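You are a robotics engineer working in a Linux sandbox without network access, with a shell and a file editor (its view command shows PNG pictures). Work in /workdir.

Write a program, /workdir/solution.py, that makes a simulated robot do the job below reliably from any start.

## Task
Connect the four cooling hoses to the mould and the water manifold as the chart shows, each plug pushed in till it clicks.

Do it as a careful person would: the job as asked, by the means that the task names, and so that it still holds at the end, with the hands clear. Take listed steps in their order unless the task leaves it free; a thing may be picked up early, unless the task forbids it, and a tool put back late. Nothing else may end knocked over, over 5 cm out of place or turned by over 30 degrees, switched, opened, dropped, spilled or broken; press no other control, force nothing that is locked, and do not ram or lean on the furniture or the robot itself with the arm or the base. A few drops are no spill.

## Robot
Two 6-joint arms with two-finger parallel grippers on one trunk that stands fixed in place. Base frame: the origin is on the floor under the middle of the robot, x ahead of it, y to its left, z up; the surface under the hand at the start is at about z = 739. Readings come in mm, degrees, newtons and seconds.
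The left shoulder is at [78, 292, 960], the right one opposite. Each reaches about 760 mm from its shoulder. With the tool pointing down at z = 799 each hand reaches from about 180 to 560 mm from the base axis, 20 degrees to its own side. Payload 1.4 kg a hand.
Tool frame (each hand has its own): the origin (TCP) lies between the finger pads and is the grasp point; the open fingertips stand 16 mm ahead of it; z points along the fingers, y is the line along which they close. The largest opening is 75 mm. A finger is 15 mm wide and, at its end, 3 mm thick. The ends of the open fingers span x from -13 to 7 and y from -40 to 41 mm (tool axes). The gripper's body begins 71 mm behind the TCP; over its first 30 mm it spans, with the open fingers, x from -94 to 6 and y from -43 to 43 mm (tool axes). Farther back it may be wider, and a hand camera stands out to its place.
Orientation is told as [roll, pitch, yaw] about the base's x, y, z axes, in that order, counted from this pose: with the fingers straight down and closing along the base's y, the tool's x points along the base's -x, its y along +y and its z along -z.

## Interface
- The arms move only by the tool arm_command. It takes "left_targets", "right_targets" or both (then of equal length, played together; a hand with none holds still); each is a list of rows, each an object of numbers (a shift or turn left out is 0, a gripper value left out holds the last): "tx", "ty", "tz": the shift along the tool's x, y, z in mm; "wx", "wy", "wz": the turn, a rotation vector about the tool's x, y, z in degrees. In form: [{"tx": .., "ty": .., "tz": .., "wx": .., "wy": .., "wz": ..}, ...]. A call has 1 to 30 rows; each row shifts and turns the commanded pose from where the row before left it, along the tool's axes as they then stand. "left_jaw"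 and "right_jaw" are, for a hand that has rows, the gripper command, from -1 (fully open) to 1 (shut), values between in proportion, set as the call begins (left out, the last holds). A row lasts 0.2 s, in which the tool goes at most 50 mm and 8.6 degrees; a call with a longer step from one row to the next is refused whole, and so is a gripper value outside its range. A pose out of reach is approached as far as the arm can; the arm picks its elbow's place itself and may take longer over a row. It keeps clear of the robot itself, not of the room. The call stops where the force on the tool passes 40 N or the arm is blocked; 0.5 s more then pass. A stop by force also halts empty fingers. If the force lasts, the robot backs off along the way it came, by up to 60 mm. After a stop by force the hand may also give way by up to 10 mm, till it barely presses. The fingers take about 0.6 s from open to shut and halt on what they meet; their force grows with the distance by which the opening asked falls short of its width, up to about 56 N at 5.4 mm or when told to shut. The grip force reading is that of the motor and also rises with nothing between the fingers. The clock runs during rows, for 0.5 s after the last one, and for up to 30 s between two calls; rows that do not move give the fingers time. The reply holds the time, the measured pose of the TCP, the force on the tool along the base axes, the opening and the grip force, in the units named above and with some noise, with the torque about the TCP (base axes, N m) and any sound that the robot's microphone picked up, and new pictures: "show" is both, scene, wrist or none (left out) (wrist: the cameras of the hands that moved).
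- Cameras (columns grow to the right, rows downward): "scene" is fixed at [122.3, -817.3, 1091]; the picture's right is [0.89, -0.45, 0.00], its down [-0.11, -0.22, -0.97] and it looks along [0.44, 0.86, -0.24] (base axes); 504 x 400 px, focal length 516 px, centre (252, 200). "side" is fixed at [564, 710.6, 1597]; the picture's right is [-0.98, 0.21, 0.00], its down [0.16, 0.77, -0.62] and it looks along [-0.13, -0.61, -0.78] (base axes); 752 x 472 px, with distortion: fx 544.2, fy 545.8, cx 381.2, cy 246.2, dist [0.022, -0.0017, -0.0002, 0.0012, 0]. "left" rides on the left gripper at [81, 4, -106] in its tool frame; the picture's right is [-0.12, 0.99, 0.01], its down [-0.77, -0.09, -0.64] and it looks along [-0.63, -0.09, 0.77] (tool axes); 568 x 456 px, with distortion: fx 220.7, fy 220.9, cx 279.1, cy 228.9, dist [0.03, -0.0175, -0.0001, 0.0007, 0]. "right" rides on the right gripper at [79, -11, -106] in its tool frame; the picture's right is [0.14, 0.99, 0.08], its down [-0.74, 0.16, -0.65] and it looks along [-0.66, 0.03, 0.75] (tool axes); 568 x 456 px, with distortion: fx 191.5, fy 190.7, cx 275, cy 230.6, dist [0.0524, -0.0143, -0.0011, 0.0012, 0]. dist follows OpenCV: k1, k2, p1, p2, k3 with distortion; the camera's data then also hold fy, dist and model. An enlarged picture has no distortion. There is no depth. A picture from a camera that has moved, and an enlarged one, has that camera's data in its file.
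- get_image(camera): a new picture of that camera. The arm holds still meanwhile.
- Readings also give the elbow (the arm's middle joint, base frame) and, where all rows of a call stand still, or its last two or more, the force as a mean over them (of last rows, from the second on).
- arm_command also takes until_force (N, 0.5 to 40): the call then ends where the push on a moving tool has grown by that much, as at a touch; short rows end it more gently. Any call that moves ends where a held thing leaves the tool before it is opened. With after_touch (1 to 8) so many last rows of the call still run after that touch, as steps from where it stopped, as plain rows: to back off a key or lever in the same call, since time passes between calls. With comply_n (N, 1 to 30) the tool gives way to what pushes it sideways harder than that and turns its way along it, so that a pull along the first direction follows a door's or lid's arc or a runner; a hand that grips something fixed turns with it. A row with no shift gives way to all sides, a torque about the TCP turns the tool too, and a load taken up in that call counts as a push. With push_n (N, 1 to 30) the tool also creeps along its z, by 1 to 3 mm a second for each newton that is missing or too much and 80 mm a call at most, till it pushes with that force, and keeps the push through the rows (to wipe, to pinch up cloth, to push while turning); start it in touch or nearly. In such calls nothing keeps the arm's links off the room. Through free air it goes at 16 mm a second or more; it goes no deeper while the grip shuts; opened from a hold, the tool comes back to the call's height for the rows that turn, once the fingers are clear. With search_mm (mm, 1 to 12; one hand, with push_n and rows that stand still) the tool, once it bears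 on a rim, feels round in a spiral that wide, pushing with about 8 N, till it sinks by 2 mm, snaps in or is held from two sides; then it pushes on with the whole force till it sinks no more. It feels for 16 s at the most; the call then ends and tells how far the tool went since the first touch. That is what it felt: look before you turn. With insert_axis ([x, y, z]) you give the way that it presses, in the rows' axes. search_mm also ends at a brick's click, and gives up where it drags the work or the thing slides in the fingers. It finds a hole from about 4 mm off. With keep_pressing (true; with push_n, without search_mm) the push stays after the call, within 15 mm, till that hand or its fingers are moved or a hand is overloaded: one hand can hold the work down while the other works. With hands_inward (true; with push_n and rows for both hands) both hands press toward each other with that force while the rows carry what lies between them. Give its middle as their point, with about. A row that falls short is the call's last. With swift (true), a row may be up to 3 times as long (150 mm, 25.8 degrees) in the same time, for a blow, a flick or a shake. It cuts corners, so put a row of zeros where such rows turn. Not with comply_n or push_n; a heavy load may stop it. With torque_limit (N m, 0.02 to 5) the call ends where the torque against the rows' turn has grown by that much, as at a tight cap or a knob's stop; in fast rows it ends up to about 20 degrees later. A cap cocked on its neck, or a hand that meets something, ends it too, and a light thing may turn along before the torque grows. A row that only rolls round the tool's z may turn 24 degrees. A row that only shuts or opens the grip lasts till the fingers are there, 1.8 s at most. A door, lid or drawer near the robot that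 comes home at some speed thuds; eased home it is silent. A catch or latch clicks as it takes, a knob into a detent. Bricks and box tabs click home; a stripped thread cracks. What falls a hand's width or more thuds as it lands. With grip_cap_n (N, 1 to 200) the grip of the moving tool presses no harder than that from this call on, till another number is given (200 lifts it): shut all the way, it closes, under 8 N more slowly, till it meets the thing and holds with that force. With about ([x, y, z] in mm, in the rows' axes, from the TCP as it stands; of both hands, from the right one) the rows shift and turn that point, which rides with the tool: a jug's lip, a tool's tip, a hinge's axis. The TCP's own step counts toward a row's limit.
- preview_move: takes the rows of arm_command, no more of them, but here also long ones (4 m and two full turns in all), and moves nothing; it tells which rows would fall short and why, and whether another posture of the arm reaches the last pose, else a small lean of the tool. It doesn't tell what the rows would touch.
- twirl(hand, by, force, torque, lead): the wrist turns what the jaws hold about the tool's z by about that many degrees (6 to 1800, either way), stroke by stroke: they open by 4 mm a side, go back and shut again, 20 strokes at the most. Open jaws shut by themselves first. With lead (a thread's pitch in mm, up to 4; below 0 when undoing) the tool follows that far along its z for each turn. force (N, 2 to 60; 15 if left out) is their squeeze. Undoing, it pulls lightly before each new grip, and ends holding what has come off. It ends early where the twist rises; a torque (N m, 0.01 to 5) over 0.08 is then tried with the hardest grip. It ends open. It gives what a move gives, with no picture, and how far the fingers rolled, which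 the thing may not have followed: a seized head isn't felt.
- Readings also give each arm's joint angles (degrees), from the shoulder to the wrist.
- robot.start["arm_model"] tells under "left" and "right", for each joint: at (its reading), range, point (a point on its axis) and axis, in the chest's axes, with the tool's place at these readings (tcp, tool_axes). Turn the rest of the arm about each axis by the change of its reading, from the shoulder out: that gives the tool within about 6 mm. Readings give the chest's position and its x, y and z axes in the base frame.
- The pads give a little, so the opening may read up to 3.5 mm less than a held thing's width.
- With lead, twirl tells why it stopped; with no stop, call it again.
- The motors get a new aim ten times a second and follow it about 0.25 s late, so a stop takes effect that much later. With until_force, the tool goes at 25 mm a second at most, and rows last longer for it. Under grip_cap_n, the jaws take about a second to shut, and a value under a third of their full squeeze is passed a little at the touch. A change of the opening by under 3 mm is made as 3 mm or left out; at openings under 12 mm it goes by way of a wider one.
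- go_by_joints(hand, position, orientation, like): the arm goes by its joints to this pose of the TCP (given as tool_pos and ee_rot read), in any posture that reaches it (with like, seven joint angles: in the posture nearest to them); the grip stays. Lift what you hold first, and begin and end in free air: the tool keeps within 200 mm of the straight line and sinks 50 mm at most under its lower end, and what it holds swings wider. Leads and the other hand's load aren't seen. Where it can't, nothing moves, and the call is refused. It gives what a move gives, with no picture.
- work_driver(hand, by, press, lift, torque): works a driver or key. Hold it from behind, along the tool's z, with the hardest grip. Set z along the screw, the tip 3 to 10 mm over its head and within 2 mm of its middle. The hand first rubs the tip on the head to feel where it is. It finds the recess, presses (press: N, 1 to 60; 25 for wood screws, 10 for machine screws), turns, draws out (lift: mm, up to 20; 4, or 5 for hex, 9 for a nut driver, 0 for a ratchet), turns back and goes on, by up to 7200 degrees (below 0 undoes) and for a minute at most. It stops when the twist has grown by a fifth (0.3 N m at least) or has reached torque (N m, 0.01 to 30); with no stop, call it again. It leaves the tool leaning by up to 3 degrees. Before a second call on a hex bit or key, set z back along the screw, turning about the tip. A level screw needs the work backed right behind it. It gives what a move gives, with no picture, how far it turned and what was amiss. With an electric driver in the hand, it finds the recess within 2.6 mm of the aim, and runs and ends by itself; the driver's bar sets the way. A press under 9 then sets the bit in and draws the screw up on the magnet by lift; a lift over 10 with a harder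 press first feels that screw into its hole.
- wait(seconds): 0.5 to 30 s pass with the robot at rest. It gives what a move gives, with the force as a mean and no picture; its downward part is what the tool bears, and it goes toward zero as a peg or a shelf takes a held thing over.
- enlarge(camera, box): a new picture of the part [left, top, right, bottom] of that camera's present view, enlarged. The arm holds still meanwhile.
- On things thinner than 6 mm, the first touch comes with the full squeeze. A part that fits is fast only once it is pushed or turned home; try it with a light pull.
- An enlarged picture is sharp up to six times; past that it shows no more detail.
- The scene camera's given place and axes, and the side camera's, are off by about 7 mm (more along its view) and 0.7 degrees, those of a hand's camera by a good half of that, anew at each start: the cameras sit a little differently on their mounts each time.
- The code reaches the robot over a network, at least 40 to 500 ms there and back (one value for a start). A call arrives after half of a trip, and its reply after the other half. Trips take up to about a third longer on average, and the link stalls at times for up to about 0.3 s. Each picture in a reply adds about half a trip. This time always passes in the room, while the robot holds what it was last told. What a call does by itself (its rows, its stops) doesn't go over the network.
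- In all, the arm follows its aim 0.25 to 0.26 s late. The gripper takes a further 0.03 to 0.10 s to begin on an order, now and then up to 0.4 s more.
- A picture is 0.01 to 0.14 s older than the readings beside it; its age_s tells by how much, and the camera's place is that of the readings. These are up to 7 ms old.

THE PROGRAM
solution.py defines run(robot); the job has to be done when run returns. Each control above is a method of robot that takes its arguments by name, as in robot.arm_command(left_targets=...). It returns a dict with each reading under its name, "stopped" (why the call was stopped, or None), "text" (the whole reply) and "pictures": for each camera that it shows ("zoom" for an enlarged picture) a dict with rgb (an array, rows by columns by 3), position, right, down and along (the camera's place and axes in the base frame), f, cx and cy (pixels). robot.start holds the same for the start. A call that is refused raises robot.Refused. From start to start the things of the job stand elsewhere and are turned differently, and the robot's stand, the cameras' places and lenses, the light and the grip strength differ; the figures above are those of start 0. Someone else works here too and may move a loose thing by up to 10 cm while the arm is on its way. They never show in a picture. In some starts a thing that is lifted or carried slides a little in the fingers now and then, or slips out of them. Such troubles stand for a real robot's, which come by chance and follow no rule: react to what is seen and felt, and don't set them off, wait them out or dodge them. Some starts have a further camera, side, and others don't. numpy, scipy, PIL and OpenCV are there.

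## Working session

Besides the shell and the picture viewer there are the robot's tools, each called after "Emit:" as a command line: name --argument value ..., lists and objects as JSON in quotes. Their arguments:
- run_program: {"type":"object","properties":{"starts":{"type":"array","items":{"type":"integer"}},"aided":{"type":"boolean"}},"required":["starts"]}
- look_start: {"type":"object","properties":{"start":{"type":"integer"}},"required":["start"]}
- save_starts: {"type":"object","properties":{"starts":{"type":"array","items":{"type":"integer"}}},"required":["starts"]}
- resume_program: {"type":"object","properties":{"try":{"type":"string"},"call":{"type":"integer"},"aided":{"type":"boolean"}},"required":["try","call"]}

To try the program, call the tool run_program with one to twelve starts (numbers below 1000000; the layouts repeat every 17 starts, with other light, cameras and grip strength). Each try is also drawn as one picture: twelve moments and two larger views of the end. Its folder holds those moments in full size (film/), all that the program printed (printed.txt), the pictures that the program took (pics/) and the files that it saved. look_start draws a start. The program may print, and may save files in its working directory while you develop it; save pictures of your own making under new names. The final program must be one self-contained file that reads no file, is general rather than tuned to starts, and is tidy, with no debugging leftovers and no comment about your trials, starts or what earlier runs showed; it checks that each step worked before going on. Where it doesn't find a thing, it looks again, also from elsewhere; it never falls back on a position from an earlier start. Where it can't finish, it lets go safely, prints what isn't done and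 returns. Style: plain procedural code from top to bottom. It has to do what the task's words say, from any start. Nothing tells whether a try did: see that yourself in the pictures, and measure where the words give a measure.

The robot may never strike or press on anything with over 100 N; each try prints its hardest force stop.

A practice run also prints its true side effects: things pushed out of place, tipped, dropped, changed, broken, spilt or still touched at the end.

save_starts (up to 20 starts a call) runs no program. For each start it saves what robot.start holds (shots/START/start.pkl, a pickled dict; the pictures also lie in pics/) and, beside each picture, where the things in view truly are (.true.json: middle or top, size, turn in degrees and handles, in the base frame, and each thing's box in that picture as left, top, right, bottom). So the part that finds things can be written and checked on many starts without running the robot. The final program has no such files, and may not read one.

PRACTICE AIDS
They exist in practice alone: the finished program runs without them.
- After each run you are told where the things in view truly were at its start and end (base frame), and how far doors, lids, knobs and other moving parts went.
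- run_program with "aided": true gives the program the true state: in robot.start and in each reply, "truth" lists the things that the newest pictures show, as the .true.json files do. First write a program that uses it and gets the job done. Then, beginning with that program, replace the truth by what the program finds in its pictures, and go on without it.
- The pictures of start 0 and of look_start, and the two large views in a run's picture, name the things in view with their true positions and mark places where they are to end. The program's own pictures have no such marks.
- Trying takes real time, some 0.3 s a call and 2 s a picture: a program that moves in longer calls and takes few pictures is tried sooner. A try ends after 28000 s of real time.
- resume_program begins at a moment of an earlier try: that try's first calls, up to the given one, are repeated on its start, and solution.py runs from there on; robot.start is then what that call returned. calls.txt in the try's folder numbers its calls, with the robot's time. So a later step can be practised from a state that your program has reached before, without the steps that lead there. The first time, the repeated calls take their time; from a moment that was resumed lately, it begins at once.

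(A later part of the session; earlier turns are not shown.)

View /workdir/view/a.png

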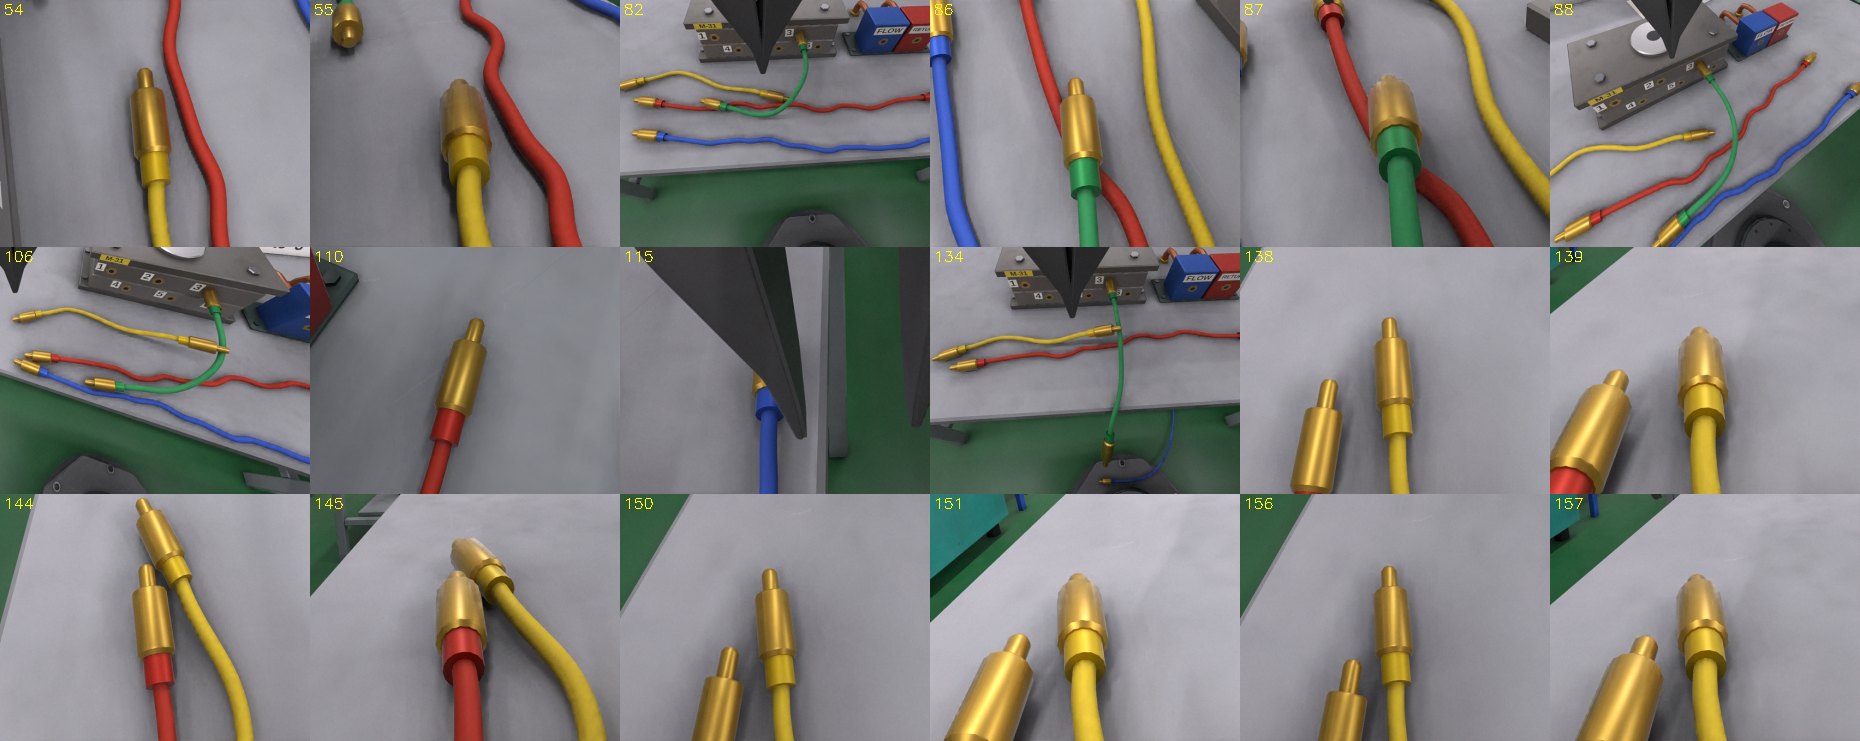

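```bash
cd /workdir && ls && wc -l src/* && cat src/a_head.py src/b_kin.py
```

```text
__pycache__
build.py
c1.py
c2.py
c3.py
c4.py
c5.py
data
devtail.py
dv.py
lg.sh
lib.py
m2.py
mont.py
old
pics
plot.py
runs
shots
sol.py
solution.py
src
start0
t4.py
t9.py
view
vw.py
   59 src/a_head.py
  257 src/b_kin.py
  122 src/c_cal.py
  152 src/d_rig.py
  132 src/e_plug.py
  122 src/f_plan.py
  175 src/g_act.py
  108 src/z_run.py
 1127 total
"""Plug four cooling hoses into a mould and its manifold as the chart behind them shows.

Lengths are in mm, angles in degrees, forces in N.  A pose is (position, rotation matrix).
"bot" holds the robot and what is known of it, "rig" the mould and manifold.
"""
import itertools

import cv2
import numpy as np
from scipy import ndimage, sparse
from scipy.optimize import least_squares

HANDS = ("left", "right")
SIDE = {"left": 1, "right": -1}
UP = np.array([0.0, 0.0, 1.0])

# The arms: link lengths, joint ranges and how the joints give under torque.
SHOULDER = np.array([60.0, 300.0, 960.0])
UPPER_ARM, FOREARM, WRIST = 264.4, np.array([-59.9, 0.0, 245.1]), 74.3
TOOL = np.array([43.9, 0.0, 166.2])
JOINT_MIN = np.array([-145.0, -85.0, 22.0, -88.0, -88.0, -118.0])
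JOINT_MAX = np.array([145.0, 115.0, 174.0, 88.0, 88.0, 118.0])
STIFFNESS = np.radians([80.0, 80.0, 80.0, 10.0, 10.0, 10.0])  # N m per degree
FLEX = np.array([0.045, 0.045, 0.04, 0.22, 0.22, 0.22])  # degrees per N m, unseen by the motors
PLAY = np.array([0.07, 0.07, 0.07, 0.17, 0.19, 0.17])  # degrees, unseen by the motors
ERROR_SPREAD = np.repeat([2.0, 2.0, 2.0, 4.0, 0.4], 3)  # joint zeros, arm shift, camera shift, camera turn
JOINT_NOISE = np.array([0.06, 0.03, 0.03, 0.06, 0.06, 0.06])
FINGERTIP = np.array([6.75, 0.0, 13.7])  # the corner of the shut fingers that the hand's camera sees

# The ports in the order in which the chart draws them from left to right: (to the left, above the table).
PORTS = {"1": (100, 74), "4": (60, 36), "2": (20, 74), "5": (-20, 36), "3": (-60, 74), "6": (-100, 36),
         "FLOW": (35.3, 43.3), "RETURN": (-35.3, 43.3)}
MANIFOLD = -280.0  # the manifold's middle, to the left of the mould's
CHART_DOTS = np.float32([[0, 0], [40, 60], [80, 0], [120, 60], [160, 0], [200, 60], [282, 60], [346, 60]])
HUES = {"green": (137, 35), "yellow": (48, 25), "red": (0, 23), "blue": (224, 35)}  # middle, half width
# Blocks of the mould and the manifold in the rig's axes: (shift to the left, low corner, high corner).
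BLOCKS = [(0, (0, -125, -50), (130, 125, 96)), (0, (-4, -144, -50), (134, 144, 14)), (0, (-4, -144, 96), (134, 144, 110)),
          (0, (12, -135, 96), (120, 135, 120)), (MANIFOLD, (0, -68, -50), (120, 68, 92)),
          (MANIFOLD, (-4, -92, -50), (60, 92, 6))]
BENCH = (-215, -720), (170, 640)

# Points on a plug's outline: (distance behind its tip, radius, angle round the rim from the side toward the tip).
SLEEVE = [(back, 6.3, 0) for back in (45, 48, 50, 52, 53)] + [(54.1, 6.3, angle) for angle in (-10, -20, -30, -38)]
BARREL = [(back, 8.7, 0) for back in range(15, 41, 3)] + [(12.6, 8.7, angle) for angle in (35, 42, 49)]
NIPPLE = [(back, 3.9, 0) for back in (3, 4.5, 6, 7.5, 9)] + [(0, 2.9, angle) for angle in (55, 70, 85)]
HALF_OUTLINE = np.array(SLEEVE + BARREL + NIPPLE, float)
OUTLINE = np.vstack([HALF_OUTLINE, HALF_OUTLINE * [1, 1, -1] + [0, 0, 180]])
ON_SLEEVE = OUTLINE[:, 0] > 44
PLUG_RADIUS, SEAT_DEPTH, GRIP_WIDTH = 8.7, 12.6, 16.7

# A plug is held at the back of its barrel, with the hand leaning back so that it clears the mould's top plate.
HOLD_BACK, HOLD_LEAN = 42.5, 33.0
TRAVEL_HEIGHT = 125.0
PARKED = (290, 440, 1000, 0, 10)
WIDE, NARROW = (-1.2, -0.96, 1.2, 0.96), (-0.7, -0.7, 0.7, 0.4)
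STANCES = [(400, 250, 1000, -20, 25), (330, 330, 900, -80, 30), (400, 420, 900, -45, 30), (300, 400, 880, -10, 35),
           (380, 300, 900, 45, 30), (380, 200, 900, 85, 30), (400, 130, 900, 15, 38), (370, 130, 890, -55, 52),
           (300, 130, 870, -30, 25), (290, 250, 850, 0, 38), (360, 110, 930, 0, 20), (380, 160, 1080, -5, 65)]
SHAKE = np.array([1.2, 1.8, 1.8, 1.6, 1.6, 1.6])


# ---------------------------------------------------------------- geometry and kinematics

def unit(v):
    return v / np.linalg.norm(v, axis=-1, keepdims=True)


def turn(vector):
    """Rotation matrix of a rotation vector."""
    return cv2.Rodrigues(np.radians(np.array(vector, float)))[0]


def turn_vector(matrix):
    axis = (matrix - matrix.T)[[2, 0, 1], [1, 2, 0]] / 2
    sine = np.linalg.norm(axis)
    return axis * np.degrees(np.arctan2(sine, (np.trace(matrix) - 1) / 2)) / max(sine, 1e-12)


def heading(v):
    return np.degrees(np.arctan2(v[1], v[0]))


def wrap(angle):
    return (angle + 180) % 360 - 180


def attitude(yaw, lean, roll=0.0):
    """Tool axes with the fingers leaning from straight down toward yaw, rolled about that direction."""
    return turn([0, 0, yaw]) @ turn([roll, 0, 0]) @ turn([0, -lean, 0]) @ np.diag([-1.0, 1.0, -1.0])


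def arm_chain(hand, q):
    """Points on the six joint axes followed by the TCP, the joint axes, and the tool's axes."""
    base = turn([0, 0, q[0]])
    upper, fore, wrist = (base @ turn([0, angle, 0]) for angle in np.cumsum(q[1:4]))
    tool = wrist @ turn([q[4], 0, 0]) @ turn([0, 0, q[5]])
    links = [SHOULDER * [1, SIDE[hand], 1], 20 * base[:, 0], UPPER_ARM * upper[:, 2], fore @ FOREARM,
             WRIST * wrist[:, 2], np.zeros(3), tool @ TOOL]
    axes = [UP, base[:, 1], base[:, 1], base[:, 1], wrist[:, 0], tool[:, 2]]
    return np.cumsum(links, axis=0), np.array(axes), tool


def forward(hand, q):
    points, _, tool = arm_chain(hand, q)
    return points[-1], tool


def inverse(hand, position, tool):
    """Joint angles for a pose; out of reach the elbow comes out straight, which is outside its range."""
    wrist = position - tool @ TOOL - SHOULDER * [1, SIDE[hand], 1]
    local = turn([0, 0, -heading(wrist)]) @ tool
    pitch = np.arctan2(local[0, 2], local[2, 2]) % (2 * np.pi)
    out = np.hypot(*wrist[:2]) - 20 - WRIST * np.sin(pitch)
    up = wrist[2] - WRIST * np.cos(pitch)
    a, b = UPPER_ARM, np.linalg.norm(FOREARM)
    bend = np.arccos(np.clip((out ** 2 + up ** 2 - a ** 2 - b ** 2) / (2 * a * b), -1, 1))
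    shoulder = np.arctan2(out, up) - np.arctan2(b * np.sin(bend), a + b * np.cos(bend))
    elbow = bend - np.arctan2(FOREARM[0], FOREARM[2])
    return np.degrees([np.radians(heading(wrist)), shoulder, elbow, pitch - shoulder - elbow,
                       -np.arcsin(local[1, 2]), np.arctan2(local[1, 0], local[1, 1])])


def joint_torques(hand, q, force, point):
    points, axes, _ = arm_chain(hand, q)
    return np.sum(np.cross(point - points[:6], force) * axes, axis=1) / 1000


def sag(hand, q, load=0.0):
    """How far the links stand from the motors' readings under their own weight and a load's torques."""
    points, axes, tool = arm_chain(hand, q)
    middles = np.vstack([(points[1:4] + points[2:5]) / 2, points[5] + 70 * tool[:, 2]])
    carried = np.array([13.7, 9.8, 5.9, 8.8]) * (np.arange(6)[:, None] <= [1, 2, 3, 5])
    moment = (carried @ middles - carried.sum(axis=1)[:, None] * points[:6]) / 1000
    torque = moment[:, 0] * axes[:, 1] - moment[:, 1] * axes[:, 0] + load
    return FLEX * torque + PLAY * np.tanh(torque / 0.15)


def true_pose(hand, errors, q, load=0.0):
    """The tool's pose at motor readings q.  errors: joint zeros, arm shift, camera shift, camera turn."""
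    position, tool = forward(hand, q + errors[:6] + sag(hand, q, load))
    return position + errors[6:9], tool


def joints_for(bot, hand, position, tool):
    """The motor readings at which the tool truly has this pose."""
    errors = bot["errors"][hand]
    q = inverse(hand, position - errors[6:9], tool)
    return q - errors[:6] - sag(hand, q)


def joint_room(q):
    return min(np.min(q - JOINT_MIN), np.min(JOINT_MAX - q))


# ---------------------------------------------------------------- moving

def read_pose(reply, hand):
    roll, pitch, yaw = reply[hand + "_ee_rot"]
    tool = turn([0, 0, yaw]) @ turn([0, pitch, 0]) @ attitude(0, 0, roll)
    return np.array(reply[hand + "_tool_pos"], float), tool


def tool_pose(bot, hand, load=0.0):
    return true_pose(hand, bot["errors"][hand], inverse(hand, *read_pose(bot["reply"], hand)), load)


def row_between(start, end):
    step = np.r_[start[1].T @ (end[0] - start[0]), turn_vector(start[1].T @ end[1])]
    return dict(zip(("tx", "ty", "tz", "wx", "wy", "wz"), step.tolist()))


def poses_through(hand, start, waypoints):
    """Commanded poses through joint waypoints, close enough together for one row each."""
    poses, q = [start], inverse(hand, *start)
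    for goal in waypoints:
        for count in itertools.count(1):
            part = poses[-1:] + [forward(hand, q + (goal - q) * (i + 1) / count) for i in range(count)]
            if all(np.linalg.norm(b[0] - a[0]) < 48 and np.linalg.norm(turn_vector(a[1].T @ b[1])) < 8.4
                   for a, b in zip(part, part[1:])):
                break
        poses, q = poses + part[1:], goal
    return poses


def drive(bot, paths, opening=None, rest=0):
    """Play joint waypoints for one or both hands, then rest some rows.  False if the robot stopped short."""
    poses = {hand: poses_through(hand, bot["command"][hand], path) for hand, path in paths.items()}
    length = max(map(len, poses.values())) + rest
    for first in range(0, length - 1, 30):
        arguments = {}
        for hand, own in poses.items():
            part = (own + own[-1:] * length)[first:min(first + 31, length)]
            arguments[hand + "_targets"] = [row_between(a, b) for a, b in zip(part, part[1:])]
            if opening is not None:
                arguments[hand + "_jaw"] = float(1 - opening / 37.5)
            bot["command"][hand] = part[-1]
        bot["reply"] = bot["robot"].arm_command(**arguments)
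        trace(bot, paths)  #D
        if bot["reply"]["stopped"]:
            for hand in paths:
                bot["command"][hand] = read_pose(bot["reply"], hand)
            return False
    return True


def path_through(bot, hand, goals, step=35.0):
    """Joint waypoints that take the TCP in straight lines through the goal poses."""
    q, path = inverse(hand, *bot["command"][hand]), []
    for goal in goals:
        end = np.clip(joints_for(bot, hand, *goal), JOINT_MIN, JOINT_MAX)
        here, there = forward(hand, q)[0], forward(hand, end)[0]
        count = int(max(np.linalg.norm(there - here) / step, np.abs(end - q).max() / 6.5)) + 1
        for share in np.arange(1, count + 1) / count:
            blend = q + share * (end - q)
            straight = inverse(hand, here + share * (there - here), forward(hand, blend)[1])
            path.append(np.clip(straight, JOINT_MIN, JOINT_MAX))
        q = end
    return path


def move(bot, hand, goals, step=35.0, opening=None, rest=0):
    return drive(bot, {hand: path_through(bot, hand, goals, step)}, opening, rest)


def settle(bot, hand, position, tool, tolerance=1.0):
    """Bring the tool to rest on a pose, shaking off the joints' friction.  Returns the lead that the command needs."""
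    goal, lead = joints_for(bot, hand, position, tool), np.zeros(6)
    for _ in range(3):
        shakes = [goal + lead + SHAKE * (-1) ** i * (1 - i / 16) for i in range(12)]
        if not drive(bot, {hand: shakes + [goal + lead]}, rest=2):
            break
        dbg("  settle", tool_pose(bot, hand)[0] - position)  #D
        if np.linalg.norm(tool_pose(bot, hand)[0] - position) < tolerance:
            break
        lead = lead + np.clip(0.8 * (goal - inverse(hand, *read_pose(bot["reply"], hand))), -1, 1)
    return lead


def mirrored(hand, x, y, z, yaw, lean):
    return np.array([x, SIDE[hand] * y, z], float), attitude(SIDE[hand] * yaw, lean)


def move_both(bot, stance, opening=None, rest=0):
    """Take both hands to mirror images of one stance (x, y, z, yaw, lean) in free air."""
    return drive(bot, {hand: path_through(bot, hand, [mirrored(hand, *stance)]) for hand in HANDS}, opening, rest)


# ---------------------------------------------------------------- pictures

def picture_pose(picture):
    left, _, right = np.linalg.svd(np.array([picture["right"], picture["down"], picture["along"]]).T)
    return np.array(picture["position"], float), left @ right


def wake(robot):
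    """Gather what the robot tells of itself at the start."""
    bot = {"robot": robot, "reply": robot.start, "command": {}, "mount": {}, "errors": {}}
    for hand in HANDS:
        position, tool = bot["command"][hand] = read_pose(robot.start, hand)
        eye, axes = picture_pose(robot.start["pictures"][hand])
        bot["mount"][hand] = tool.T @ (eye - position), tool.T @ axes
        bot["errors"][hand] = np.zeros(15)
    return bot


def camera_pose(mount, errors, position, tool):
    return position + tool @ (mount[0] + errors[9:12]), tool @ turn(errors[12:15]) @ mount[1]


def place_view(bot, view):
    """Give a view the true poses of its tool and camera, as far as the arm's errors are known."""
    hand = view["hand"]
    view["tool"] = true_pose(hand, bot["errors"][hand], view["q"])
    view["eye"], view["axes"] = camera_pose(bot["mount"][hand], bot["errors"][hand], *view["tool"])
    return view


def look(bot, hand, window):
    """An undistorted picture by a hand's camera; window is (left, top, right, bottom) in focal lengths."""
    lens = bot["robot"].start["pictures"][hand]
    height, width = lens["rgb"].shape[:2]
    box = np.array(window) * lens["f"] + [lens["cx"], lens["cy"]] * 2
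    box = np.clip(box, [0, 0, 40, 40], [width - 40, height - 40, width, height])
    picture = bot["robot"].enlarge(camera=hand, box=[int(edge) for edge in box])["pictures"]["zoom"]
    eye, axes = picture_pose(picture)
    tool = axes @ bot["mount"][hand][1].T
    view = {"hand": hand, "rgb": np.asarray(picture["rgb"], np.uint8), "f": picture["f"],
            "centre": np.array([picture["cx"], picture["cy"]]) - 0.5,
            "q": inverse(hand, eye - tool @ bot["mount"][hand][0], tool)}
    keep(bot, view)  #D
    return place_view(bot, view)


def look_at(bot, hand, points, margin=0.0):
    """A picture enlarged to the given points and a margin around them."""
    eye, axes = camera_pose(bot["mount"][hand], bot["errors"][hand], *tool_pose(bot, hand))
    local = (np.atleast_2d(points) - eye) @ axes
    depth = np.maximum(local[:, 2:], 20)
    return look(bot, hand, np.r_[((local[:, :2] - margin) / depth).min(axis=0),
                                 ((local[:, :2] + margin) / depth).max(axis=0)])


def project(view, points):
    local = (points - view["eye"]) @ view["axes"]
    return local[..., :2] / np.maximum(local[..., 2:], 1) * view["f"] + view["centre"]


def bearings(view, pixels):
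    """Unit rays through pixels, in the camera's own axes."""
    flat = (np.reshape(pixels, (-1, 2)) - view["centre"]) / view["f"]
    return unit(np.c_[flat, np.ones(len(flat))])


def sample(image, pixels):
    """Values of an image at a two-dimensional array of pixels; zero outside it."""
    return cv2.remap(image, pixels.astype(np.float32), None, cv2.INTER_LINEAR)
```

```bash
cd /workdir && cat src/c_cal.py src/d_rig.py
```

```text
# ---------------------------------------------------------------- measuring the arms' errors

def features(views):
    """Rays, descriptors and angular sizes of the features in pictures taken from one place."""
    sift = cv2.SIFT_create(1500, contrastThreshold=0.015, enable_precise_upscale=True)
    rays, marks, sizes = [np.zeros((0, 3))], [np.zeros((0, 128), np.float32)], []
    for view in views:
        points, found = sift.detectAndCompute(cv2.cvtColor(view["rgb"], cv2.COLOR_RGB2GRAY), None)
        if points:
            rays.append(bearings(view, [point.pt for point in points]))
            marks.append(unit(np.sqrt(found) + 1e-6))
            sizes += [max(point.size, 2) / view["f"] for point in points]
    return np.vstack(rays), np.vstack(marks), np.array(sizes)


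def shared_features(first, second, expected_turn):
    """Rows of (ray, ray, size) for the features of the room that show from two places."""
    likeness = first[1] @ second[1].T
    if min(likeness.shape) < 25:
        return np.zeros((0, 7))
    mate = likeness.argmax(axis=1)
    best = likeness.max(axis=1)
    pairs = np.c_[first[0], second[0][mate], np.hypot(first[2], second[2][mate])]
    moved = np.linalg.norm(pairs[:, :3] - pairs[:, 3:6], axis=1) > 0.03
    pairs = pairs[(best > 0.93) & (best >= likeness.max(axis=0)[mate]) & moved & (pairs[:, 6] < 0.04)]
    if len(pairs) < 20:
        return pairs[:0]
    essential, fits = cv2.findEssentialMat(pairs[:, :2] / pairs[:, 2:3], pairs[:, 3:5] / pairs[:, 5:6], np.eye(3),
                                           cv2.USAC_MAGSAC, 0.999, 0.004)
    if essential is None or fits is None or fits.sum() < 20:
        return pairs[:0]
    agreement = max(np.trace(found.T @ expected_turn) for found in cv2.decomposeEssentialMat(essential[:3])[:2])
    return pairs[fits[:, 0] > 0] if agreement > 1 + 2 * np.cos(np.radians(16)) else pairs[:0]


def fingertip_ray(views):
    """The ray to the end of the shut fingers, which stay dark in one place of all pictures, or None."""
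    greys = [cv2.cvtColor(view["rgb"], cv2.COLOR_RGB2GRAY) for view in views]
    position, tool = views[0]["tool"]
    tip = position + tool @ FINGERTIP
    outward = unit(np.cross(tool[:, 1], tip - views[0]["eye"]))
    across, along = np.meshgrid(np.arange(-20, 20, 0.1), np.arange(-22, 22, 0.1))
    pixels = project(views[0], tip + across[..., None] * tool[:, 1] + along[..., None] * outward)
    patch = sample(np.percentile(greys, 70, axis=0).astype(np.float32), pixels)
    labels, count = ndimage.label(patch < (np.percentile(patch[:40], 5) + np.percentile(patch, 70)) / 2)
    for label in range(1, count + 1):
        rows, columns = np.nonzero(labels == label)
        end = rows > rows.max() - 40
        if rows.min() < 5 and 1200 < end.sum() < 3600:
            return bearings(views[0], pixels[rows.max(), int(round(columns[end].mean()))])[0]
    return None


def slopes(function, x, step=0.01):
    base = function(x)
    return np.array([(function(x + step * change) - base) / step for change in np.eye(len(x))]).T


def calibrate(bot, stations, tips):
    """Find the errors of both arms so that rays to the same feature meet and the fingertips show where they are.

    stations: lists of pictures, one list for each place of a camera.  tips: fingertip rays by hand.
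    Returns the typical miss of two rays, in units of what the pictures can resolve.
    """
    found = [features(views) for views in stations]
    views = [views[0] for views in stations]
    links = [np.zeros((0, 9))]
    for i, j in itertools.combinations(range(len(views)), 2):
        pairs = shared_features(found[i], found[j], views[j]["axes"].T @ views[i]["axes"])
        links.append(np.c_[pairs, np.tile([i, j], (len(pairs), 1))])
    links = np.vstack(links)
    note("links", links)  #D
    return solve_errors(bot, views, links, tips)


def solve_errors(bot, views, links, tips):
    ends, count = links[:, 7:].astype(int), len(views)
    own = {hand: np.arange(15) + 15 * HANDS.index(hand) for hand in HANDS}
    spread = np.r_[np.tile(ERROR_SPREAD, 2), np.tile(JOINT_NOISE, count)]
    x = np.zeros(len(spread))

    def camera(view, values):
        pose = true_pose(view["hand"], values[:15], view["q"] + values[15:])
        return camera_pose(bot["mount"][view["hand"]], values[:15], *pose)

    def camera_change(view, values, axes):
        eye, changed = camera(view, values)
        return np.r_[eye, np.radians(turn_vector(changed @ axes.T))]

    def tip_miss(hand, errors):
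        eye, axes = camera_pose(bot["mount"][hand], errors, np.zeros(3), np.eye(3))
        return np.cross(FINGERTIP - eye, axes @ tips[hand]) / 0.25

    for tolerance in (40, 20, 10, 5, 3, 2, 1, 1, 1, 1, 1):
        eyes, turns, chain = np.zeros((count, 3)), np.zeros((count, 3, 3)), np.zeros((6 * count, len(x)))
        for i, view in enumerate(views):
            used = np.r_[own[view["hand"]], 30 + 6 * i + np.arange(6)]
            eyes[i], turns[i] = camera(view, x[used])
            chain[6 * i:6 * i + 6, used] = slopes(lambda values: camera_change(view, values, turns[i]), x[used])
        a = np.einsum("nij,nj->ni", turns[ends[:, 0]], links[:, :3])
        b = np.einsum("nij,nj->ni", turns[ends[:, 1]], links[:, 3:6])
        base = eyes[ends[:, 1]] - eyes[ends[:, 0]]
        base_a, base_b, normal = np.cross(base, a), np.cross(base, b), np.cross(a, b)
        scale = 0.06 * links[:, 6] * np.sqrt(np.sum(base_a ** 2 + base_b ** 2, axis=1))
        miss = np.sum(base * normal, axis=1) / scale
        weight = 0.7 / tolerance / (1 + (miss / tolerance) ** 2)
        values = np.c_[-normal, np.cross(base_b, a), normal, np.cross(b, base_a)] * (weight / scale)[:, None]
        columns = 6 * np.repeat(ends, 6, axis=1) + np.arange(12) % 6
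        rates = sparse.csr_matrix((values.ravel(), columns.ravel(), 12 * np.arange(len(links) + 1)),
                                  shape=(len(links), 6 * count))
        curvature = chain.T @ (rates.T @ rates).toarray() @ chain + np.diag(spread ** -2.0)
        gradient = chain.T @ (rates.T @ (weight * miss)) + x / spread ** 2
        for hand in tips:
            rates = slopes(lambda errors: tip_miss(hand, errors), x[own[hand]])
            curvature[np.ix_(own[hand], own[hand])] += rates.T @ rates
            gradient[own[hand]] += rates.T @ tip_miss(hand, x[own[hand]])
        x -= np.linalg.solve(curvature, gradient)
    bot["errors"] = {hand: x[own[hand]] for hand in HANDS}
    note("cal", (x, np.sqrt(np.diag(np.linalg.inv(curvature)))))  #D
    return np.median(np.abs(miss)) if len(links) > 1000 else np.inf


# ---------------------------------------------------------------- the mould, the manifold and the chart

def brassiness(rgb):
    red, green, blue = np.moveaxis(rgb.astype(np.float32), -1, 0)
    return (np.minimum(red, green) - blue) / (green + blue + 20)


def ring_pixels(view):
    """Middles of the brass rings in a picture."""
    brass, found = cv2.GaussianBlur(brassiness(view["rgb"]), (0, 0), 0.7), []
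    for level in (0.2, 0.15, 0.25, 0.1):
        outlines, family = cv2.findContours((brass > level).astype(np.uint8), cv2.RETR_CCOMP, cv2.CHAIN_APPROX_NONE)
        for i, outline in enumerate(outlines):
            if family[0, i, 3] < 0 or cv2.contourArea(outline) < 6:
                continue
            hole, whole = cv2.moments(outline), cv2.moments(outlines[family[0, i, 3]])
            inner, outer = (np.array([m["m10"], m["m01"]]) / m["m00"] for m in (hole, whole))
            if (1.5 < whole["m00"] / hole["m00"] < 5 and np.linalg.norm(inner - outer) < 0.1 * whole["m00"] ** 0.5
                    and all(np.linalg.norm(inner - other) > 4 for other in found)):
                found.append((inner + outer) / 2)
    return found


def meeting_point(eyes, rays):
    across = np.eye(3) - rays[:, :, None] * rays[:, None, :]
    return np.linalg.solve(across.sum(axis=0), np.einsum("nij,nj->i", across, eyes))


def ring_points(views):
    """Places at which three or more rays to brass rings meet."""
    lines = np.array([[view["eye"], ray] for view in views
                      for ray in bearings(view, ring_pixels(view)) @ view["axes"].T]).reshape(-1, 2, 3)
    eyes, rays, bundles, points = lines[:, 0], lines[:, 1], [], []
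    for i in range(len(lines)):
        normals = np.cross(rays[i], rays[:i])
        sines = np.linalg.norm(normals, axis=1)
        for j in np.flatnonzero((sines > 0.2) & (np.abs(np.sum(normals * (eyes[:i] - eyes[i]), axis=1)) < sines)):
            point = meeting_point(eyes[[i, j]], rays[[i, j]])
            if 350 < point[0] < 800 and 740 < point[2] < 860:
                bundles.append(np.linalg.norm(np.cross(point - eyes, rays), axis=1) < 2.5)
    while bundles and max(map(np.sum, bundles)) >= 3:
        best = max(bundles, key=np.sum)
        if np.ptp(rays[best], axis=0).max() > 0.1:
            points.append(meeting_point(eyes[best], rays[best]))
        bundles = [bundle & ~best for bundle in bundles]
    return np.array(points)


def find_rig(views):
    """Fit the pattern of the ports to the rings seen, or None.  The rig's x points into the mould's face."""
    points = ring_points(views)
    pattern = np.array([[0, left, up] for left, up in PORTS.values()], float)
    manifold = np.outer(np.arange(8) >= 6, [0, MANIFOLD, 0])
    for (first, second), start in itertools.product(itertools.permutations(points, 2), (0, 1)):
        size, yaw = np.linalg.norm(first - second) / 160, heading(first - second) - 90
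        shape = size * pattern + manifold
        gaps = np.linalg.norm((first + (shape - shape[start]) @ turn([0, 0, yaw]).T)[:, None] - points, axis=2)
        seen = gaps.min(axis=1) < 8
        if 0.85 < size < 1.15 and abs(yaw) < 45 and seen.sum() >= 6:
            rings = points[gaps.argmin(axis=1)]

            def ports_at(fit):
                return fit[:3] + (fit[4] * pattern + manifold) @ turn([0, 0, fit[3]]).T

            fit = least_squares(lambda fit: (ports_at(fit) - rings)[seen].ravel(), np.r_[first, yaw, size]).x
            return {"origin": fit[:3], "yaw": fit[3], "axes": turn([0, 0, fit[3]]), "size": fit[4], "seated": {},
                    "ports": dict(zip(PORTS, np.where(seen[:, None], rings, ports_at(fit))))}
    return None


def chart_map(view):
    """The homography from the chart's drawing to the picture, found from its eight brown dots, or None."""
    brass = cv2.GaussianBlur(brassiness(view["rgb"]), (0, 0), 1.0)
    for width, level in itertools.product((7, 5, 3), (0.22, 0.16, 0.29, 0.36)):
        blobs = cv2.morphologyEx((brass > level).astype(np.uint8), cv2.MORPH_OPEN, np.ones((width, width), np.uint8))
        _, _, boxes, middles = cv2.connectedComponentsWithStats(blobs)
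        dots = middles[(boxes[:, 2:4].max(axis=1) < 45) & (boxes[:, 4] > 0.55 * boxes[:, 2] * boxes[:, 3])][:30]
        for corners in itertools.permutations(dots, 3):
            guess = cv2.getAffineTransform(CHART_DOTS[[0, 3, 4]], np.float32(corners))
            scale = np.sqrt(max(np.linalg.det(guess[:, :2]), 0))
            gaps = np.linalg.norm(cv2.transform(CHART_DOTS[:, None], guess) - dots, axis=2)
            if gaps[:6].min(axis=1).max() >= 25 * scale or len(set(gaps[:6].argmin(axis=1))) < 6:
                continue
            mapping = cv2.findHomography(CHART_DOTS[:6], dots[gaps[:6].argmin(axis=1)])[0]
            if mapping is None:
                continue
            gaps = np.linalg.norm(cv2.perspectiveTransform(CHART_DOTS[:, None], mapping) - dots, axis=2)
            if gaps.min(axis=1).max() < 35 * scale and len(set(gaps.argmin(axis=1))) == 8:
                back, fits = cv2.findHomography(dots[gaps.argmin(axis=1)], CHART_DOTS, cv2.RANSAC, 6.0)
                if back is not None and fits.all():
                    return np.linalg.pinv(back)
    return None


def read_chart(view):
    """The two ports for each hose, by the colour of the line that leaves each dot.  None if unreadable."""
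    mapping = chart_map(view)
    if mapping is None:
        return None
    angles = np.radians(np.arange(0, 360, 5))
    spokes = np.arange(15, 20)[:, None, None] * np.c_[np.cos(angles), np.sin(angles)]
    rings = np.array([sample(view["rgb"], cv2.perspectiveTransform(dot + spokes, mapping)).mean(axis=0)
                      for dot in CHART_DOTS])
    rings = np.float32(rings / np.median(rings[:6], axis=(0, 1)))
    circuit = {colour: [] for colour in HUES}
    for port, ring, hues in zip(PORTS, rings, cv2.cvtColor(rings, cv2.COLOR_RGB2HSV)[..., 0]):
        hue = hues[np.ptp(ring, axis=1).argmax()]
        circuit[min(HUES, key=lambda colour: abs(wrap(hue - HUES[colour][0])))].append(port)
    return circuit if all(len(ports) == 2 for ports in circuit.values()) else None


def in_rig(rig, points):
    return (points - rig["origin"]) @ rig["axes"]


def from_rig(rig, points):
    return rig["origin"] + np.asarray(points, float) @ rig["axes"].T


def clearance(rig, points):
    """Distance of each point from the mould, the manifold and the plugs in them; below zero inside."""
    local, gaps = in_rig(rig, points), []
    for left, low, high in BLOCKS:
        outside = np.maximum(rig["size"] * np.array(low) - (local - [0, left, 0]),
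                             local - [0, left, 0] - rig["size"] * np.array(high))
        gaps.append(np.linalg.norm(np.maximum(outside, 0), axis=-1) + np.minimum(outside.max(axis=-1), 0))
    for port in rig["seated"]:
        offset = local - in_rig(rig, rig["ports"][port])
        gaps.append(np.linalg.norm(offset - np.clip(offset, [-38, 0, 0], 0), axis=-1) - PLUG_RADIUS)
    return np.min(gaps, axis=0)


def on_bench(rig, points, margin):
    """Whether points lie over the free part of the table, by a margin inside its edges."""
    local = in_rig(rig, points)[..., :2]
    inside = np.all((local > np.add(BENCH[0], margin)) & (local < np.subtract(BENCH[1], margin)), axis=-1)
    return inside & (clearance(rig, points) > max(margin, 1))


def align_to_port(rig, view, port):
    """Shift a view's camera by what it misses the port's brass ring, if that shows clearly."""
    left, up = np.meshgrid(np.arange(-90, 91) / 5, np.arange(-90, 91) / 5)
    offsets = np.dstack([0 * left, left, up]) @ rig["axes"].T
    patch = sample(np.clip(brassiness(view["rgb"]), 0, 0.3), project(view, rig["ports"][port] + offsets))
    ring = np.clip(2.2 - np.abs(np.hypot(left, up) / rig["size"] - 7.5), 0, 1)[35:-35, 35:-35]
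    _, score, _, (column, row) = cv2.minMaxLoc(cv2.matchTemplate(patch, ring.astype(np.float32), cv2.TM_CCOEFF_NORMED))
    dbg("  port", view["n"], score, offsets[row + 55, column + 55] @ rig["axes"])  #D
    if score > 0.65:
        view["eye"] = view["eye"] - offsets[row + 55, column + 55]
    return offsets[row + 55, column + 55] * (score > 0.65)
```

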